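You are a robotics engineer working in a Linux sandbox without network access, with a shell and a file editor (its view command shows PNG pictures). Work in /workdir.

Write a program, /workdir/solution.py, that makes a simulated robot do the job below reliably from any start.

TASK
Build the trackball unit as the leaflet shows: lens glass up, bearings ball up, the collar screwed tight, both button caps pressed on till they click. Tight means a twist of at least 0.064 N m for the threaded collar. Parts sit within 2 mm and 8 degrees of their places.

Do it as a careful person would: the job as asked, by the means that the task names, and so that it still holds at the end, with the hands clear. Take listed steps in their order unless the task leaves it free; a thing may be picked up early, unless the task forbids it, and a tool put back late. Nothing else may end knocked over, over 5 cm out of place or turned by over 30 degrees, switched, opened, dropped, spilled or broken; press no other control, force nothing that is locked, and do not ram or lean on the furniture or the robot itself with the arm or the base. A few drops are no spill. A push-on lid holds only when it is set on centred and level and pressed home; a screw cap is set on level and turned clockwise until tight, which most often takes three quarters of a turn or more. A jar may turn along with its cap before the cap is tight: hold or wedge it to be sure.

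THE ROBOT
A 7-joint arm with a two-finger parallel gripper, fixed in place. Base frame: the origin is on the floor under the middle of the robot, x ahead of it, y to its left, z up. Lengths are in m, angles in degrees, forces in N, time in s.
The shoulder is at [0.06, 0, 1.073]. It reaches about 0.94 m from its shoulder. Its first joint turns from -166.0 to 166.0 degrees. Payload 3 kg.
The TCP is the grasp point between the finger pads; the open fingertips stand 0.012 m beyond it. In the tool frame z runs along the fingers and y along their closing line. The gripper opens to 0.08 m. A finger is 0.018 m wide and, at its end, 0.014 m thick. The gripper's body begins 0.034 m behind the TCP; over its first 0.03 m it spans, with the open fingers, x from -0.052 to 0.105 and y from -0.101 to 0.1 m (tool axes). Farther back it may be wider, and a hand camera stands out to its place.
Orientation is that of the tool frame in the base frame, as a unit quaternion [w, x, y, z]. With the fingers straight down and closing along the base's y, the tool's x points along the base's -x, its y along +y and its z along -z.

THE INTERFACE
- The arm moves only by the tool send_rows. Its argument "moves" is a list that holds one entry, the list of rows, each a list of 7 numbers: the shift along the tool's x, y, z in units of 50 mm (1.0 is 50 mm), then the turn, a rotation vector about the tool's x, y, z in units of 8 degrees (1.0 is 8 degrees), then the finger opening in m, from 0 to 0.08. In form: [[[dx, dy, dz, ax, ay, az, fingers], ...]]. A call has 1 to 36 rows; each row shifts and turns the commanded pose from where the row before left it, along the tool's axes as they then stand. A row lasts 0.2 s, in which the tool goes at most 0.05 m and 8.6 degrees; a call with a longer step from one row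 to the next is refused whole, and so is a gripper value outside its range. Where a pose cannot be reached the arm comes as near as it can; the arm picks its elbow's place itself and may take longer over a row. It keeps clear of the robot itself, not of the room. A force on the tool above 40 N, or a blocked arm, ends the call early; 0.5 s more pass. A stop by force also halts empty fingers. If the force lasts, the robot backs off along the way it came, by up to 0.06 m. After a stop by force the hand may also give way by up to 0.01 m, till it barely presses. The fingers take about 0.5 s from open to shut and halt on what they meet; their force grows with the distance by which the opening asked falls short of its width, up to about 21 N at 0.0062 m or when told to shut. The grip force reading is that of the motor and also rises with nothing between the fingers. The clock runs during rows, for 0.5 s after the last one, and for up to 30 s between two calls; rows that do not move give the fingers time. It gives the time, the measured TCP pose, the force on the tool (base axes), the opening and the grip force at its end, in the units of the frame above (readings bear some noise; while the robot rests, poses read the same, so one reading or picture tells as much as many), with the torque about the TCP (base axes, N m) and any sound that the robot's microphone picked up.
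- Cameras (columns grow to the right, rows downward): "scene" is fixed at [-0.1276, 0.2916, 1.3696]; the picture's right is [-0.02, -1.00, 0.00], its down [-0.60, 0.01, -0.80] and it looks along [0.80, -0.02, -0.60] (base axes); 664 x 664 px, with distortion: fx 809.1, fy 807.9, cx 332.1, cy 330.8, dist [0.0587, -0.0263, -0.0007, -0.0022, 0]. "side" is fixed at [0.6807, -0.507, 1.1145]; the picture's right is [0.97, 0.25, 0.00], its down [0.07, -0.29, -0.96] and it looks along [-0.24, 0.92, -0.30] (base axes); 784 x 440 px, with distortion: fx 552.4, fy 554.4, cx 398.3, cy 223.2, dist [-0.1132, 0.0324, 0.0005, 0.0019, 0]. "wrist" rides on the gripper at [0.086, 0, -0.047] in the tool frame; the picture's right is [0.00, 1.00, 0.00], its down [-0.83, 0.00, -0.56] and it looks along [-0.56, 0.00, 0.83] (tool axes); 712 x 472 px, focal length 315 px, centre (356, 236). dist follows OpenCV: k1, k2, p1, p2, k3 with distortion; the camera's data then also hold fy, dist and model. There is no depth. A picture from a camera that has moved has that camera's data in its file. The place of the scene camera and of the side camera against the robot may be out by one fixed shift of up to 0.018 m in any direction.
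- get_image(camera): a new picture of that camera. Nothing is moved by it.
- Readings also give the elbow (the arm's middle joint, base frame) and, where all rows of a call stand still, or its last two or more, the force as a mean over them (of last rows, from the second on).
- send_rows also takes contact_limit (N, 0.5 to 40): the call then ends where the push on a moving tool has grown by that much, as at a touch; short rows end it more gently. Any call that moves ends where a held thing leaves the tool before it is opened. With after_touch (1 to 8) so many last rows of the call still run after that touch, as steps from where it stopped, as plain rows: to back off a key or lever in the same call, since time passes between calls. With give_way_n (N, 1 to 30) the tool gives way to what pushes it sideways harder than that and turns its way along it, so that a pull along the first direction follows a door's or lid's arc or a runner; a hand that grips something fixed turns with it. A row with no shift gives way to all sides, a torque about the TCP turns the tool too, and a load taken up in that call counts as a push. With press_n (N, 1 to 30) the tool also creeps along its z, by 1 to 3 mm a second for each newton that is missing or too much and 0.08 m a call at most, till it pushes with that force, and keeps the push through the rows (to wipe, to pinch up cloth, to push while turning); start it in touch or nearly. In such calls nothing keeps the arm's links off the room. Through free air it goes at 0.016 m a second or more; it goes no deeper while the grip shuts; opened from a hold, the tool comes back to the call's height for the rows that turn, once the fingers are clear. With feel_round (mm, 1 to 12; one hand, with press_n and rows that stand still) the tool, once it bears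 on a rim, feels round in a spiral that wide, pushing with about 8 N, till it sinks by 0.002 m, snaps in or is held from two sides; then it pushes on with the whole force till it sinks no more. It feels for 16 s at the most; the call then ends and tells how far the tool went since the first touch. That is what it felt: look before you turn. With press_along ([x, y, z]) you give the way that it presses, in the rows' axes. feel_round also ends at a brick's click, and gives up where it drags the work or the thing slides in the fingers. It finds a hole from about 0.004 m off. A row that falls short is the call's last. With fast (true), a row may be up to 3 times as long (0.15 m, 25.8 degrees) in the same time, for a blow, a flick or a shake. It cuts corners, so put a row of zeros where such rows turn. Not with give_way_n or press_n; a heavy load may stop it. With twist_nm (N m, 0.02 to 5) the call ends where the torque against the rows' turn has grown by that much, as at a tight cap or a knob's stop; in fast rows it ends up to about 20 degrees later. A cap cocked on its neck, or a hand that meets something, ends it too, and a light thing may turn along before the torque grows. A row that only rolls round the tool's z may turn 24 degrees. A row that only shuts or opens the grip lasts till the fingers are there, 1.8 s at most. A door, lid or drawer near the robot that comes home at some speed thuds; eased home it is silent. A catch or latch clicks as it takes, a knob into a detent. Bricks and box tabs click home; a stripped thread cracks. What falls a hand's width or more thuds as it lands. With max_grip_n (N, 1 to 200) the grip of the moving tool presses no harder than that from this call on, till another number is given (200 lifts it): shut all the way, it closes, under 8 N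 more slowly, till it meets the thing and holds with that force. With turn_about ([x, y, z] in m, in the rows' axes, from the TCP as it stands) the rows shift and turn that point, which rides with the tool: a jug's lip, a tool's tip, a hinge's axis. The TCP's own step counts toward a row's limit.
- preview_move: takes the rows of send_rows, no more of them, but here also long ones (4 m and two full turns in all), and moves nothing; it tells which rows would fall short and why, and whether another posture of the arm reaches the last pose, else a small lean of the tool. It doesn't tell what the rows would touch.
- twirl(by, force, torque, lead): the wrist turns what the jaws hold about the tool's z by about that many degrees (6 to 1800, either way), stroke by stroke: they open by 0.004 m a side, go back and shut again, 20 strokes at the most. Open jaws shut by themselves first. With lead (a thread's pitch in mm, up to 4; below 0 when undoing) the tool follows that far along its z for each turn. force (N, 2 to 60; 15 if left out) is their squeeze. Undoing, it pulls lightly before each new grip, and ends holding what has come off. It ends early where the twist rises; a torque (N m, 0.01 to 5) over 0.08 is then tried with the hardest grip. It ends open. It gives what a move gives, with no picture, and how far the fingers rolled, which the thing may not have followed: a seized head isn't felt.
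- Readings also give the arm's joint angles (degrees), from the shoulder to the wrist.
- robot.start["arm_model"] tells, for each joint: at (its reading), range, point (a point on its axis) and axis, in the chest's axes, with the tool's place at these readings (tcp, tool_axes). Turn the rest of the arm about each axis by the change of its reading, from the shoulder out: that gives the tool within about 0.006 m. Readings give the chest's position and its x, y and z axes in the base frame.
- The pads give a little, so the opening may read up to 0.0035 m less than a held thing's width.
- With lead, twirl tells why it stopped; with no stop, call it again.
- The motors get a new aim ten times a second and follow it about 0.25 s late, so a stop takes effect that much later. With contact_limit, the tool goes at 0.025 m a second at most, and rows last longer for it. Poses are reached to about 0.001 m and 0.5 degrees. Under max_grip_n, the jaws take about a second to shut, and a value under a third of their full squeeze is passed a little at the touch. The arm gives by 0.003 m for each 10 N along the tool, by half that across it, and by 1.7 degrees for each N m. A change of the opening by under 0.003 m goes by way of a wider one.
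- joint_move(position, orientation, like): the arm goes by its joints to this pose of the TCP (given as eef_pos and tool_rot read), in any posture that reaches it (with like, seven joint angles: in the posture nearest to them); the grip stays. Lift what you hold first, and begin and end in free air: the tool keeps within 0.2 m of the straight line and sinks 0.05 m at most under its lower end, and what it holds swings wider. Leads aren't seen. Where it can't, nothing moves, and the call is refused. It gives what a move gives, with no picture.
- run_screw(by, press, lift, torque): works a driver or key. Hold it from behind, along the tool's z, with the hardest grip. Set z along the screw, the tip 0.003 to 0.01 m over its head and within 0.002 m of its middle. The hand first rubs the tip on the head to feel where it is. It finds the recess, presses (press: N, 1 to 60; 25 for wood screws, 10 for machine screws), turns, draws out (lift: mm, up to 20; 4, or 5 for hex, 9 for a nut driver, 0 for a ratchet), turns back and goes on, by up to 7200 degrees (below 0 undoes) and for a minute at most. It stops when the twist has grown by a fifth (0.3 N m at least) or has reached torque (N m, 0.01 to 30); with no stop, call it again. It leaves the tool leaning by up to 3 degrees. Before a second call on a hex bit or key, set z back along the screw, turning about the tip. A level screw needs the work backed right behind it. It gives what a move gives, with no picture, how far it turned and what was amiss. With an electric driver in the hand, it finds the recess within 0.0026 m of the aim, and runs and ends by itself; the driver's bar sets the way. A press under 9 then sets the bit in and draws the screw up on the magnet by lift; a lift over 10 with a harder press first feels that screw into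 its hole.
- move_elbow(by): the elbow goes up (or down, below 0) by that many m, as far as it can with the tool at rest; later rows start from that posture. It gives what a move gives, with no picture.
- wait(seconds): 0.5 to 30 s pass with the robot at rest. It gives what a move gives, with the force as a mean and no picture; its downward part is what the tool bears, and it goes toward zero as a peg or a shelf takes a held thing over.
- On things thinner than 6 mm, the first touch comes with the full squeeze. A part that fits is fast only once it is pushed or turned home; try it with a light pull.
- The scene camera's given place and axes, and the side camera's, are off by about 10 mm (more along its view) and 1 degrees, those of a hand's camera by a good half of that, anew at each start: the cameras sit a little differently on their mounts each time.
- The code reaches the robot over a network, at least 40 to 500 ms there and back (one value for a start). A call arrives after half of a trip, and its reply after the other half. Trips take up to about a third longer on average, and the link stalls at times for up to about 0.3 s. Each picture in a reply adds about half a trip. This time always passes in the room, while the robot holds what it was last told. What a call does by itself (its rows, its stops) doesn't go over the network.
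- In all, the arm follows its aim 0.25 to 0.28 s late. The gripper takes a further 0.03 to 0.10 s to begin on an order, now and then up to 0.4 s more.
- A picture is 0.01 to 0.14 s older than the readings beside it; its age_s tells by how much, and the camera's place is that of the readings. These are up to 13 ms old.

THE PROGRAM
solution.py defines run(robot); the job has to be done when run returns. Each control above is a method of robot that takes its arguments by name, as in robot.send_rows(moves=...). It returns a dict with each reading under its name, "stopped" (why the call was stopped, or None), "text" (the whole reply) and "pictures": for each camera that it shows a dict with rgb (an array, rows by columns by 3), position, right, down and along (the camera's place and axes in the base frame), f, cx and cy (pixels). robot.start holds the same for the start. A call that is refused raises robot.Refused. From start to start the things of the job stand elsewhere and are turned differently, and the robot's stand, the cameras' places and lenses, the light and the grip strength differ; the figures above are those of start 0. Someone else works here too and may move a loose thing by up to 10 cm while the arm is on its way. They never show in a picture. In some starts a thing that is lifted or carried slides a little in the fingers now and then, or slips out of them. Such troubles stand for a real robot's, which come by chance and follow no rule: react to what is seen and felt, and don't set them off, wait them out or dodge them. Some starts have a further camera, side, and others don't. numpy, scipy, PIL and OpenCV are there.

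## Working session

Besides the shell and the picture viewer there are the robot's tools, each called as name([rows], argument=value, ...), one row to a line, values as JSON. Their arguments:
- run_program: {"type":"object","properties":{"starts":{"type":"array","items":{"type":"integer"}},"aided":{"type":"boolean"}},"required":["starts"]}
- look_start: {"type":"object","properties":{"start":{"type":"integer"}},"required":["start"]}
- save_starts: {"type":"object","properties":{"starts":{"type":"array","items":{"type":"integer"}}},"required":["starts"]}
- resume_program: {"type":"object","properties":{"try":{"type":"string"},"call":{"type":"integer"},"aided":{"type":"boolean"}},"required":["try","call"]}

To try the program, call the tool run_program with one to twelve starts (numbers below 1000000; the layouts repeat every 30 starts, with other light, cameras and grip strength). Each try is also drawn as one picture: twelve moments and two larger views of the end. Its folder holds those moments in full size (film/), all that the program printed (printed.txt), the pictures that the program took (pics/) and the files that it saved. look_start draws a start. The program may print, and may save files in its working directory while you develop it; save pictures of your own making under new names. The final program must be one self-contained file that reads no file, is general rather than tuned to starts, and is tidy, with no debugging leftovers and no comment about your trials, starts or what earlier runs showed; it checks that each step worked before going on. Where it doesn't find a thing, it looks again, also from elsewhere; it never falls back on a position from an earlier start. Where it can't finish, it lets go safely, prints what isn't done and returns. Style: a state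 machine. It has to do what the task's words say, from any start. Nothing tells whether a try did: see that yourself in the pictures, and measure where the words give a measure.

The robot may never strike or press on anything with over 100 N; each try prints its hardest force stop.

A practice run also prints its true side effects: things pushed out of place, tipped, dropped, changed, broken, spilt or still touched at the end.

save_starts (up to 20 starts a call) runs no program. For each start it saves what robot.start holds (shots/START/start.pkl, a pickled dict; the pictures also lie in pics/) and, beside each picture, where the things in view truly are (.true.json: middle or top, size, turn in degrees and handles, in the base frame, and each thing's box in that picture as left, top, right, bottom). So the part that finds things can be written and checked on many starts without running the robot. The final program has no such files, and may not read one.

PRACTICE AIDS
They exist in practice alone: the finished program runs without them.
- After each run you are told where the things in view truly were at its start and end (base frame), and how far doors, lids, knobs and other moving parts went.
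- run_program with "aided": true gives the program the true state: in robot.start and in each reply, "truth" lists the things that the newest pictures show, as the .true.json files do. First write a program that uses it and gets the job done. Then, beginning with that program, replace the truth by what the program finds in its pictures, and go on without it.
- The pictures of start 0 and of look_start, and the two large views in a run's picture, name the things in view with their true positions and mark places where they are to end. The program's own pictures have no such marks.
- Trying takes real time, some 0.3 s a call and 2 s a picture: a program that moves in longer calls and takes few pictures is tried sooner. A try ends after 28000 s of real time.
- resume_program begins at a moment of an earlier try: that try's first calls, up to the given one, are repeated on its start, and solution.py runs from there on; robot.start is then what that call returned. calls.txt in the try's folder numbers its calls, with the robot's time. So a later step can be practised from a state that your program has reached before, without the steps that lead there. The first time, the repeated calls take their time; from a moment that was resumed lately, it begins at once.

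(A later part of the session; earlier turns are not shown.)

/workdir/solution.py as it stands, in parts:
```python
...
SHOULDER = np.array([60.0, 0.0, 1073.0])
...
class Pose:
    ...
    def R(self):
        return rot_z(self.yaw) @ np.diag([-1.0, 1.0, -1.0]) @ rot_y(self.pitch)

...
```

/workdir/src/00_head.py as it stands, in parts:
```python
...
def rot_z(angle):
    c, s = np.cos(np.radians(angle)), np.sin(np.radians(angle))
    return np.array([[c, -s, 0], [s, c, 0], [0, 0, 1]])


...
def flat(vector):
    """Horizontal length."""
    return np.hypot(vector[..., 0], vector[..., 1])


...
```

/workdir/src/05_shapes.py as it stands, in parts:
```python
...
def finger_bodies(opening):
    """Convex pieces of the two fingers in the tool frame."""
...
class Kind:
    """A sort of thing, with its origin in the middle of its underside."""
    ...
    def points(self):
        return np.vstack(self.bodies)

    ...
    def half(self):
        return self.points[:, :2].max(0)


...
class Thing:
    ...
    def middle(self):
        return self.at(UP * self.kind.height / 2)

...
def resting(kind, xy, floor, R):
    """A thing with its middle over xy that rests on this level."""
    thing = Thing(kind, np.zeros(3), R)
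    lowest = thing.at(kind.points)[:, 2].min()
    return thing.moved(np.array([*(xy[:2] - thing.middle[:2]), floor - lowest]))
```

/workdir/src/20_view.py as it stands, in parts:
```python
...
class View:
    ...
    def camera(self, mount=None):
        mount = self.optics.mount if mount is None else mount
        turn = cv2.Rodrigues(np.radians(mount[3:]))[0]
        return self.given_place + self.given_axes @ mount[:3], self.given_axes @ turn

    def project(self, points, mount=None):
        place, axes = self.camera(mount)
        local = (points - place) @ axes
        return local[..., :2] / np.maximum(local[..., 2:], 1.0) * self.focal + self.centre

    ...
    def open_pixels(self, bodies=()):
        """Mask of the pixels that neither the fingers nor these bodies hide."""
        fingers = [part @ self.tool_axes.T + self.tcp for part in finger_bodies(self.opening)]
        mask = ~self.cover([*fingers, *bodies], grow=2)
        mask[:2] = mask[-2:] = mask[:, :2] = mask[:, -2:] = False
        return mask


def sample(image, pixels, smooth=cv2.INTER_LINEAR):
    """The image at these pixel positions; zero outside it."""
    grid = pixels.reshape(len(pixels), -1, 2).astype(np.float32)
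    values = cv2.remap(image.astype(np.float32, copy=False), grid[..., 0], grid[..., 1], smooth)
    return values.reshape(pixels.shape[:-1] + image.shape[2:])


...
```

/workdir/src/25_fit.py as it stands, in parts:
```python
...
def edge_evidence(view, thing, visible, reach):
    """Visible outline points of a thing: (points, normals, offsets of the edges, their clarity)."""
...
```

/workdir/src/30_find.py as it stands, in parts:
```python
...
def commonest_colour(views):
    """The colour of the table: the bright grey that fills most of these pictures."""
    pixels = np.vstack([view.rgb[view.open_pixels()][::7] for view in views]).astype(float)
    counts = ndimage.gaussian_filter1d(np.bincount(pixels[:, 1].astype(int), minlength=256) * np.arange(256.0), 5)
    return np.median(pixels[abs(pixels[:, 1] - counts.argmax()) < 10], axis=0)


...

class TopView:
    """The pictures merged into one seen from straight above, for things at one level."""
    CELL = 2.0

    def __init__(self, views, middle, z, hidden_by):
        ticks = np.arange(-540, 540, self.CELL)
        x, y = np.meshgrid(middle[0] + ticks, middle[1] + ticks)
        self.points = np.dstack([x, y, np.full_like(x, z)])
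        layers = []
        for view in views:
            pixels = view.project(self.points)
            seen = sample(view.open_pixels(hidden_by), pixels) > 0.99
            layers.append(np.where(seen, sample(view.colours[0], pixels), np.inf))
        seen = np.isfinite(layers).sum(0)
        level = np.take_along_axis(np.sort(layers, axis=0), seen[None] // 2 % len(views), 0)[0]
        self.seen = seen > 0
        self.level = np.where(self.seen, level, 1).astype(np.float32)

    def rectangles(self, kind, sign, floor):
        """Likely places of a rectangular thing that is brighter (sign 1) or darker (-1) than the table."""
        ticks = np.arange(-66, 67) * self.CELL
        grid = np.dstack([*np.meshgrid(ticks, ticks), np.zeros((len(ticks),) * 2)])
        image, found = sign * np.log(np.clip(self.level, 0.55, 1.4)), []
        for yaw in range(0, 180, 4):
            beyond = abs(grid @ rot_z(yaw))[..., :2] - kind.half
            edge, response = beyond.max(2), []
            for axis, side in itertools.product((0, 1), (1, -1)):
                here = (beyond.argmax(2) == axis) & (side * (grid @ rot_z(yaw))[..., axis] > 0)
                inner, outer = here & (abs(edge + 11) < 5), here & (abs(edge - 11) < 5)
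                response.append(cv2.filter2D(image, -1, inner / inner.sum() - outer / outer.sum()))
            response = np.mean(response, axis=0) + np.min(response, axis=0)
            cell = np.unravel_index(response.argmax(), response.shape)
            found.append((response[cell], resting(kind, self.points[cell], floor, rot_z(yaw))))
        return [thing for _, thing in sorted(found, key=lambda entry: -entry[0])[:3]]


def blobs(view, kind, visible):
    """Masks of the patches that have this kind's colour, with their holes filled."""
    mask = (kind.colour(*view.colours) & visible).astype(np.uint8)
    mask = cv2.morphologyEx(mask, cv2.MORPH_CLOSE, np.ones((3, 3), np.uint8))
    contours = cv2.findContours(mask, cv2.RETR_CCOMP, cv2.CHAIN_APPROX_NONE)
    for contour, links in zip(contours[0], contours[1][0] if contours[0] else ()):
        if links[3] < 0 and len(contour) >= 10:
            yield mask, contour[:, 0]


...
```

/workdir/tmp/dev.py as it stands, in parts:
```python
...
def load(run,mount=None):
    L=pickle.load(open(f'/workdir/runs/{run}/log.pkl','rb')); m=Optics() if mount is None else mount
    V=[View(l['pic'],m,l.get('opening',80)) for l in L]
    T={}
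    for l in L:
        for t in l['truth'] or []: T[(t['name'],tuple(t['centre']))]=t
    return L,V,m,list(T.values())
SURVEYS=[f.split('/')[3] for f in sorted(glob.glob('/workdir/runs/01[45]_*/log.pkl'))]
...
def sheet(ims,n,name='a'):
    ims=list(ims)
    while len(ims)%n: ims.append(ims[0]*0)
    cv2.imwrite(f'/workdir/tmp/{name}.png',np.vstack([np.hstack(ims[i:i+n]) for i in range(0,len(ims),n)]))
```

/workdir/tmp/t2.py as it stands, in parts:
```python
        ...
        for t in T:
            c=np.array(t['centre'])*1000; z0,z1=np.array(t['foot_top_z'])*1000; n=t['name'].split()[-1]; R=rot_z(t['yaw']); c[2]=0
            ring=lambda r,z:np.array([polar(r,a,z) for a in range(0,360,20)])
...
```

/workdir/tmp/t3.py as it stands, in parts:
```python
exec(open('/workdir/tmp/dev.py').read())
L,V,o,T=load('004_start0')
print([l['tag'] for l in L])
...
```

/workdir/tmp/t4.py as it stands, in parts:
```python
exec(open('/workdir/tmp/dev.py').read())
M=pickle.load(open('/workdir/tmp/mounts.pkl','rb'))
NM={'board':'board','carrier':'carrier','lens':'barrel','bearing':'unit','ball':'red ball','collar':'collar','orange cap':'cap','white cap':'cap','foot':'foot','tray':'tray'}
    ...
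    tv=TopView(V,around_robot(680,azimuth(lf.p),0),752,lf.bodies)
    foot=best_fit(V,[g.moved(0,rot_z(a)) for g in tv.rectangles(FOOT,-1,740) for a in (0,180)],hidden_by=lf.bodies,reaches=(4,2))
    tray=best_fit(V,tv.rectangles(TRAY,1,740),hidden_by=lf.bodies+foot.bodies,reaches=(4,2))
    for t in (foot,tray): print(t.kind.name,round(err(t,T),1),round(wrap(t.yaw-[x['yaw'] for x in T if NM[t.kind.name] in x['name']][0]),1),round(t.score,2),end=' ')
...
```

```bash
cd /workdir; python3 - <<'E'
s=open('src/30_find.py').read()
old=s[s.index('class TopView:'):s.index('def blobs')]
new='''class TopView:
    """The pictures merged into one seen from straight above."""
    CELL = 3.0

    def __init__(self, views, middle, z, hidden_by):
        ticks = np.arange(-540, 540, self.CELL)
        x, y = np.meshgrid(middle[0] + ticks, middle[1] + ticks)
        self.points = np.dstack([x, y, np.full_like(x, z)])
        layers = []
        for view in views:
            pixels = view.project(self.points)
            seen = sample(view.open_pixels(hidden_by), pixels) > 0.99
            layers.append(np.where(seen[..., None], sample(np.dstack(view.colours), pixels), np.inf))
        count = np.isfinite(layers).sum(0)
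        median = np.take_along_axis(np.sort(layers, axis=0), count[None] // 2 % len(views), 0)[0]
        self.level, self.red, self.blue = np.where(count > 0, median, 0).transpose(2, 0, 1)

    def table_mask(self):
        return (abs(self.level - 1) < 0.3) & (abs(self.red) < 0.07) & (abs(self.blue) < 0.07)

    def rectangles(self, kind, floor):
        """Likely places of the foot, which is darker than the table, or the tray, which is paler."""
        grey = (abs(self.red) < 0.08) & (abs(self.blue) < 0.1)
        shade = np.log(np.clip(self.level, 0.6, 1.35))
        inside = np.where(grey & (self.level > 0.3), shade - 3 * self.blue if kind is TRAY else -shade, 0)
        outside = np.where(grey & (self.level > 0), inside, 0.25)
        ticks = np.arange(-44, 45) * self.CELL
        grid, found = np.dstack([*np.meshgrid(ticks, ticks), np.zeros((len(ticks),) * 2)]), []
        for yaw in range(0, 180, 3):
            local = (grid @ rot_z(yaw))[..., :2]
            beyond, sides = abs(local) - kind.half, []
            for axis, side in itertools.product((0, 1), (1, -1)):
                here = (beyond.argmax(2) == axis) & (side * local[..., axis] > 0)
                inner, outer = (here & (abs(beyond.max(2) - offset) < 6) for offset in (-9, 9))
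                sides.append(cv2.filter2D(inside.astype(np.float32), -1, inner / inner.sum())
                             - cv2.filter2D(outside.astype(np.float32), -1, outer / outer.sum()))
            response = (np.mean(sides, axis=0) + 0.5 * np.min(sides, axis=0)) * (flat(self.points - SHOULDER) < 950)
            cell = np.unravel_index(response.argmax(), response.shape)
            found.append((response[cell], resting(kind, self.points[cell], floor, rot_z(yaw))))
        return [thing for _, thing in sorted(found, key=lambda entry: -entry[0])[:4]]


'''
open('src/30_find.py','w').write(s.replace(old,new))
E
sed -i 's/tv.rectangles(FOOT,-1,740)/tv.rectangles(FOOT,740)/; s/tv.rectangles(TRAY,1,740)/tv.rectangles(TRAY,740)/; s/reaches=(4,2))/reaches=(6,4,3,2))/' tmp/t4.py; python3 tmp/t4.py 1 9 | sed 's/\[\([0-9]*, [0-9]*, [0-9]*\), [0-9, ]*, \([0-9]*\)\] BAD/[\1..\2] BAD/g'
```

```text
014_start32 [123. 134. 140.] leaf [3.3 2.9] -0.2 0.61 foot 0.8 -0.5 0.58 tray 2.8 179.7 0.49 6.9
    board [98, 97, 97..93] BAD []    collar [92, 81, 45] BAD [21, 12]    ball [59, 59, 58..56] BAD []    carrier [87, 84, 80..78] BAD [9, 5, 3, 2]    orange cap [61, 60, 59..51] BAD []    white cap [96, 91, 89, 84] BAD [1, 0]    bearing [81, 74, 74..33] BAD []    lens [93, 93, 92..82] BAD [79, 24, 18, 16]  8.3
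015_start30 [127. 122. 117.] leaf [3.5 0.8] -0.2 0.56 foot 0.5 -0.0 0.7 tray 1.7 -179.8 0.48 7.2
    board [96, 92, 91..24] BAD []    collar [92, 78, 72, 46] BAD [34]    ball [53, 46, 44] BAD []    carrier [93, 89, 87..70] BAD [3, 2, 0]    orange cap [80, 76, 75..55] BAD []    white cap [93, 83] BAD [40]    bearing [67, 64, 63..36] BAD []    lens [84, 81, 72, 55] BAD [26, 15, 15, 13]  8.8
015_start33 [112. 118. 122.] leaf [2.  2.5] -0.2 0.5 foot 0.1 0.2 0.57 tray 2.2 -179.9 0.58 6.8
    board [99, 97, 89..87] BAD []    collar [88, 85, 48] BAD [11]    ball [65, 59, 55, 51] BAD []    carrier [81, 81, 80] BAD [4, 1]    orange cap [79, 51, 49, 33] BAD []    white cap [90, 90, 89..85] BAD [6]    bearing [67, 65, 56..24] BAD []    lens [95, 83, 83] BAD [20, 17, 16, 16]  8.1
015_start34 [116. 120. 120.] leaf [2.4 1.7] -0.0 0.31 foot 0.3 0.1 0.54 tray 1.6 -179.8 0.55 5.8
    board [94, 93, 93..79] BAD []    collar [91, 89, 77, 57] BAD [7]    ball [70, 65, 54, 54] BAD []    carrier [84, 81] BAD [6, 4, 3, 3]    orange cap [64, 57] BAD []    white cap [94, 64] BAD [29, 2, 1, 0]    bearing [76, 73, 61..33] BAD [39]    lens [97, 97, 94..65] BAD [40, 25, 19, 14]  7.3
015_start35 [128. 141. 146.] leaf [0.3 2.2] 0.5 0.39 foot 0.2 -0.2 0.57 tray 1.0 -0.0 0.45 6.2
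    board [98, 94, 91, 35] BAD []    collar [92, 87, 53, 23] BAD []    ball [70, 68, 54..47] BAD []    carrier [81, 80, 79] BAD [5]    orange cap [78, 75, 61..42] BAD []    white cap [94, 93, 93] BAD [34, 3, 2]    bearing [53, 48, 48..24] BAD [42]    lens [98, 95, 95, 93] BAD [12, 5, 4, 1]  7.2
015_start36 [116. 120. 120.] leaf [3.4 2.9] -0.3 0.58 foot 0.0 0.2 0.69 tray 3.1 179.9 0.5 5.9
    board [98, 98, 96..85] BAD []    collar [90, 84, 56, 35] BAD [39]    ball [68, 65, 55..40] BAD []    carrier [88, 87, 84] BAD [2]    orange cap [60] BAD [26, 8]    white cap [94, 91, 77] BAD [61, 17]    bearing [73, 72, 71..38] BAD [22]    lens [98, 98, 93..89] BAD [80, 18, 15, 14]  7.2
015_start41 [135. 141. 150.] leaf [2.5 1.9] 0.0 0.56 foot 1.0 -0.1 0.78 tray 2.4 -179.6 0.45 6.1
    board [98, 97, 96..86] BAD [41]    collar [89, 89] BAD [14]    ball [57, 53, 51, 48] BAD [24, 10]    carrier [82, 79, 76] BAD [6, 2]    orange cap [79, 74, 73] BAD []    white cap [94, 17] BAD [1]    bearing [76, 70, 69..33] BAD []    lens [94, 94, 93..85] BAD [32, 31, 26, 24]  7.3
015_start43 [145. 152. 152.] leaf [3.5 2.1] -0.1 0.67 foot 0.6 0.2 0.75 tray 3.1 180.0 0.45 6.3
    board [97, 97, 94..78] BAD []    collar [91, 80, 33] BAD []    ball [64, 61, 55..52] BAD []    carrier [92, 82, 80..74] BAD [7, 4, 3, 3]    orange cap [84, 64, 58..47] BAD []    white cap [96, 95, 94..81] BAD [11]    bearing [75, 58, 57..26] BAD []    lens [97, 97, 97..86] BAD [12, 11, 11, 11]  7.6
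```

View /workdir/tmp/a.png

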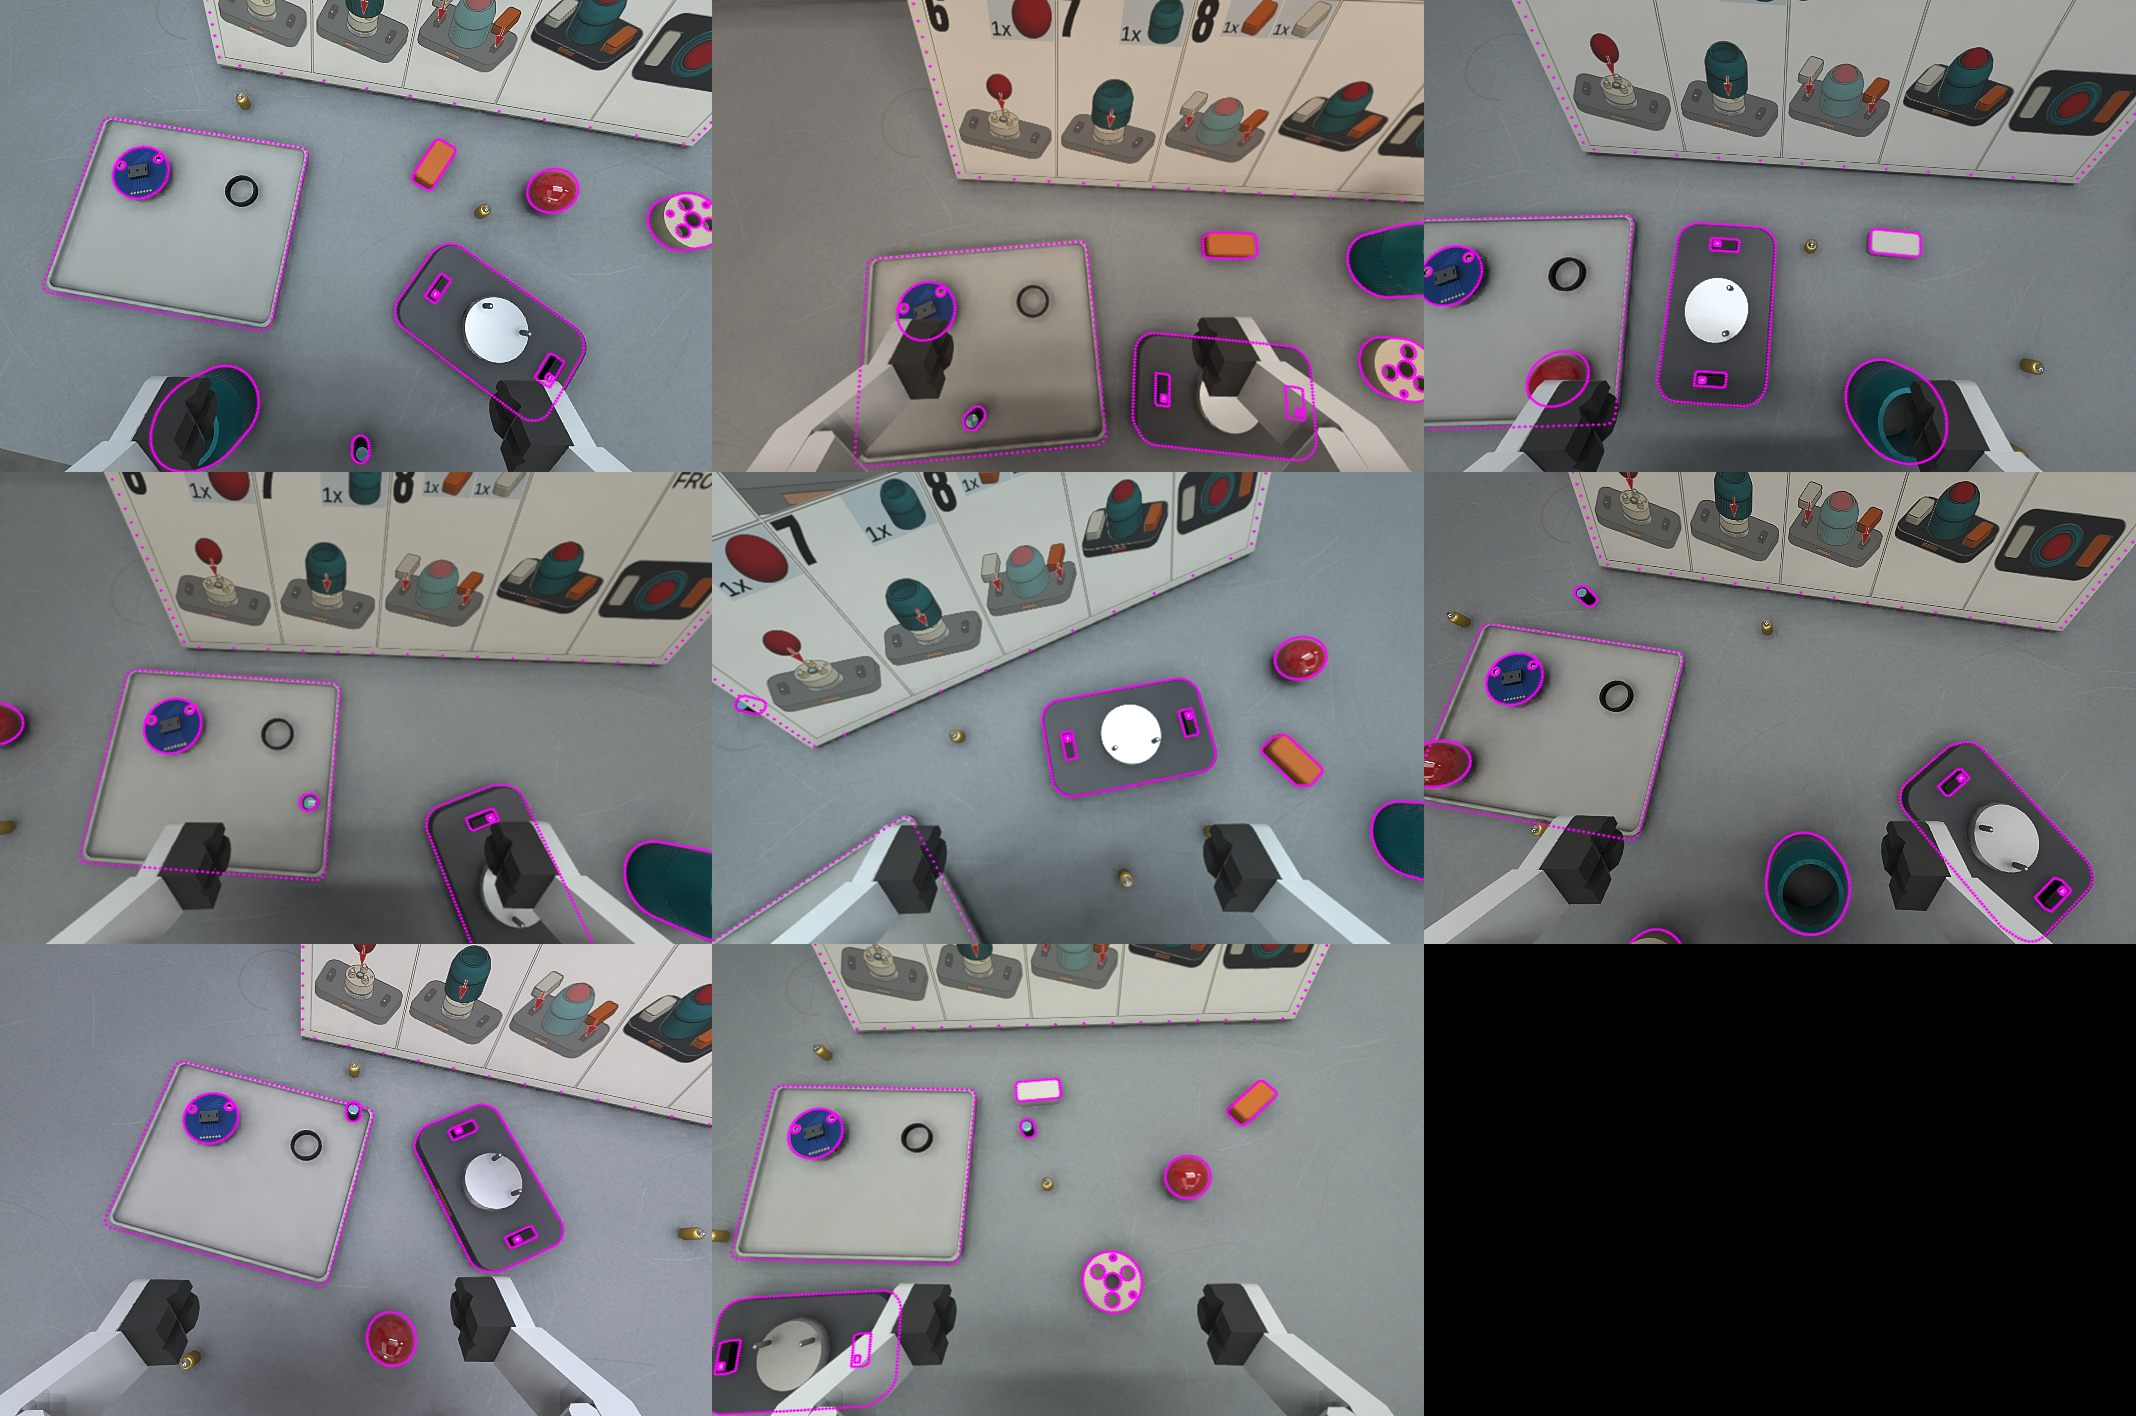

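```bash
cd /workdir; cat > tmp/t5.py <<'E'
exec(open('/workdir/tmp/dev.py').read())
M=pickle.load(open('/workdir/tmp/mounts.pkl','rb'))
K={'board':BOARD,'carrier':CARRIER,'barrel':LENS,'unit':BEARING,'ball':BALL,'collar':COLLAR,'foot':FOOT,'tray':TRAY,'leaflet':LEAFLET}
D={}
def collect(V,th,tag,reach=2.5):
    for v in V:
        m=v.open_pixels(); dist=np.linalg.norm(v.camera()[0]-th.middle)
        for j,(b,c) in enumerate(th.kind.outline):
            k=Kind('x',th.kind.bodies,[(b,c)]); P,n,o,w=edge_evidence(v,Thing(k,th.p,th.R),m,reach)
            ok=w>.8; Lc=th.local(P); dd=(P-v.camera()[0])@v.camera()[1][:,2]
            for l,oo,d in zip(Lc[ok],o[ok],dd[ok]):
                zone='lo' if l[2]<1.5 else 'hi' if l[2]>b[:,2].max()-2.2 else 'mid'
                if th.kind in (TRAY,LEAFLET): zone='x' if abs(l[0])>th.kind.half[0]-4 else 'y'
                if th.kind is BALL or j>0: zone=''
                D.setdefault((th.kind.name,min(j,[0,1,1,3,3,3,3][j]),zone,tag),[]).append((oo,oo*d/v.focal))
for r in SURVEYS[1:]:
    L,V,o,T=load(r); o.mount[:],P=M[r]; o.table_colour=commonest_colour(V[3:])
    for t in T:
        n=t['name'].split()[-1]; p=np.r_[np.array(t['centre'][:2])*1000,t['foot_top_z'][0]*1000]; R=rot_z(t['yaw'])
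        if n=='leaflet': p=p-R@[0,96.5,0]
        ths=[fit(V[3:],Thing(k,p,R),UPRIGHT if n not in('tray','leaflet') else ON_LEVEL,reaches=(3,2,2) if n not in('tray','leaflet') else ()) for k in ([K[n]] if n!='cap' else [ORANGE_CAP,WHITE_CAP])]
        th=max(ths,key=lambda t:t.score); collect(V[3:],th,'far',2.5 if n not in('tray','leaflet') else 5)
L,V,o,T=load('004_start0'); o.table_colour=np.array([115,122,119.]); o.mount[:]=[2.6,.6,4.2,-.22,.09,-.69]
G=lambda n:[v for l,v in zip(L,V) if l['tag']==n]
for n,k,p,y in (('foot',FOOT,[545.3,310.9,740],-52),('carrier',CARRIER,[651,224,740],173),('board',BOARD,[435,516,753],-22),('bb',BEARING,[420,270,740],0),('lens',LENS,[408,433,744],0),('cap',ORANGE_CAP,[641,374,740],42),('collar',COLLAR,[718,269,740],0)):
    th=fit(G(n),Thing(k,np.array(p,float),rot_z(y))); collect(G(n),th,'near')
for key in sorted({k[:3] for k in D}):
    print(key,*[f"{t}: n={len(D[key+(t,)])} px {np.median(D[key+(t,)],0)[0]:.2f} mm {np.median(D[key+(t,)],0)[1]:.2f} |" for t in('far','near') if key+(t,) in D])
E
python3 tmp/t5.py
```

```text
('ball', 0, '') far: n=1231 px -0.52 mm -0.39 |
('bearing', 0, 'hi') far: n=384 px -0.27 mm -0.20 | near: n=45 px -0.55 mm -0.21 |
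('bearing', 0, 'lo') far: n=494 px -0.31 mm -0.25 | near: n=45 px -0.58 mm -0.24 |
('bearing', 0, 'mid') far: n=304 px -1.18 mm -0.94 | near: n=27 px -0.22 mm -0.09 |
('board', 0, 'hi') far: n=804 px 0.04 mm 0.03 | near: n=660 px -0.08 mm -0.04 |
('board', 0, 'lo') far: n=720 px 0.19 mm 0.15 | near: n=194 px 0.24 mm 0.11 |
('board', 1, '') far: n=542 px -0.05 mm -0.04 | near: n=256 px -0.20 mm -0.10 |
('carrier', 0, 'hi') far: n=570 px 0.16 mm 0.13 | near: n=680 px 0.30 mm 0.15 |
('carrier', 0, 'lo') far: n=414 px -0.83 mm -0.66 | near: n=172 px 0.27 mm 0.13 |
('carrier', 0, 'mid') far: n=91 px -0.28 mm -0.23 | near: n=32 px -0.19 mm -0.10 |
('carrier', 1, '') far: n=541 px -0.23 mm -0.18 | near: n=440 px -0.28 mm -0.14 |
('carrier', 3, '') far: n=857 px -0.23 mm -0.18 | near: n=590 px -0.24 mm -0.12 |
('collar', 0, 'hi') far: n=77 px -0.42 mm -0.27 | near: n=80 px -0.76 mm -0.33 |
('collar', 0, 'lo') far: n=774 px 0.03 mm 0.02 | near: n=103 px -0.27 mm -0.13 |
('collar', 0, 'mid') far: n=981 px 0.16 mm 0.11 | near: n=280 px 0.30 mm 0.14 |
('foot', 0, 'hi') far: n=2196 px 0.03 mm 0.02 | near: n=1084 px 0.01 mm 0.01 |
('foot', 0, 'lo') far: n=1034 px -0.24 mm -0.18 | near: n=178 px -1.08 mm -0.51 |
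('foot', 0, 'mid') far: n=71 px -0.02 mm -0.01 | near: n=18 px -0.32 mm -0.14 |
('foot', 1, '') far: n=1361 px -0.23 mm -0.17 | near: n=740 px -0.37 mm -0.19 |
('foot', 3, '') far: n=467 px -0.20 mm -0.14 | near: n=196 px -0.27 mm -0.13 |
('leaflet', 0, 'x') far: n=309 px 0.29 mm 0.23 |
('leaflet', 0, 'y') far: n=180 px -2.85 mm -2.59 |
('lens', 0, 'hi') far: n=236 px -0.19 mm -0.15 | near: n=67 px -0.16 mm -0.06 |
('lens', 0, 'lo') far: n=229 px -0.21 mm -0.17 | near: n=51 px -0.54 mm -0.22 |
('lens', 0, 'mid') far: n=133 px -0.14 mm -0.11 | near: n=28 px -0.26 mm -0.10 |
('orange cap', 0, 'hi') far: n=85 px -0.17 mm -0.14 | near: n=187 px -0.05 mm -0.02 |
('orange cap', 0, 'lo') far: n=80 px -0.12 mm -0.10 | near: n=139 px -0.07 mm -0.03 |
('orange cap', 0, 'mid') far: n=11 px -0.68 mm -0.54 | near: n=28 px 0.02 mm 0.01 |
('tray', 0, 'x') far: n=1477 px -1.16 mm -0.87 |
('tray', 0, 'y') far: n=1740 px -1.42 mm -1.08 |
('white cap', 0, 'hi') far: n=1394 px -0.01 mm -0.00 |
```

```bash
cd /workdir; cat > tmp/t6.py <<'E'
exec(open('/workdir/tmp/dev.py').read())
cam=box((-21,21),(-21,21),(0,-23))@CAMERA_AXES.T+CAMERA_PLACE
B=finger_bodies(80)+[box((-22,22),(-102,102),(-34,-60)),box((-32,32),(-102,102),(-60,-105)),box((-52,-30),(-25,25),(-48,-90)),cam]
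ims=[]
for s in range(30):
    d=pickle.load(open(f'/workdir/shots/{s}/start.pkl','rb'))
    for c in ('scene','side'):
        p=d['pictures'].get(c)
        if not p: continue
        R=Rotation.from_quat(np.roll(d['tool_rot'],-1)).as_matrix(); t=np.array(d['eef_pos'])*1000; Rc=np.array([p['right'],p['down'],p['along']]).T
        def pr(P):
            q=(P@R.T+t-p['position']*1000)@Rc
            return cv2.projectPoints(q,np.zeros(3),np.zeros(3),np.array([[p['f'],0,p['cx']],[0,p.get('fy',p['f']),p['cy']],[0,0,1]]),np.array(p.get('dist',np.zeros(5))))[0][:,0],q[:,2].mean()
        u,z=pr(np.vstack(B)); h,w=p['rgb'].shape[:2]; v=t-p['position']*1000; v/=np.linalg.norm(v)
        if z>0 and (u>0).all() and (u[:,0]<w).all() and (u[:,1]<h).all():
            c0=(u.max(0)+u.min(0))/2; k=400/(np.ptp(u,axis=0).max()*1.1); A=np.array([[k,0,200-k*c0[0]],[0,k,200-k*c0[1]]]); im=cv2.warpAffine(p['rgb'][:,:,::-1].copy(),A,(400,400),flags=cv2.INTER_CUBIC)
            for b in B: cv2.polylines(im,[cv2.convexHull((pr(b)[0]@A[:,:2].T+A[:,2]).astype(np.int32))],True,(255,0,255),1)
            ims.append((abs(v[1]),abs(v[0]),p['f']/z,im))
print(len(ims))
a=sorted(ims,key=lambda e:-e[0]*e[2]**.2)[:3]+sorted(ims,key=lambda e:-e[1]*e[2]**.2)[:1]
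sheet([e[3] for e in a],4)
E
python3 tmp/t6.py
```

```text
34
```

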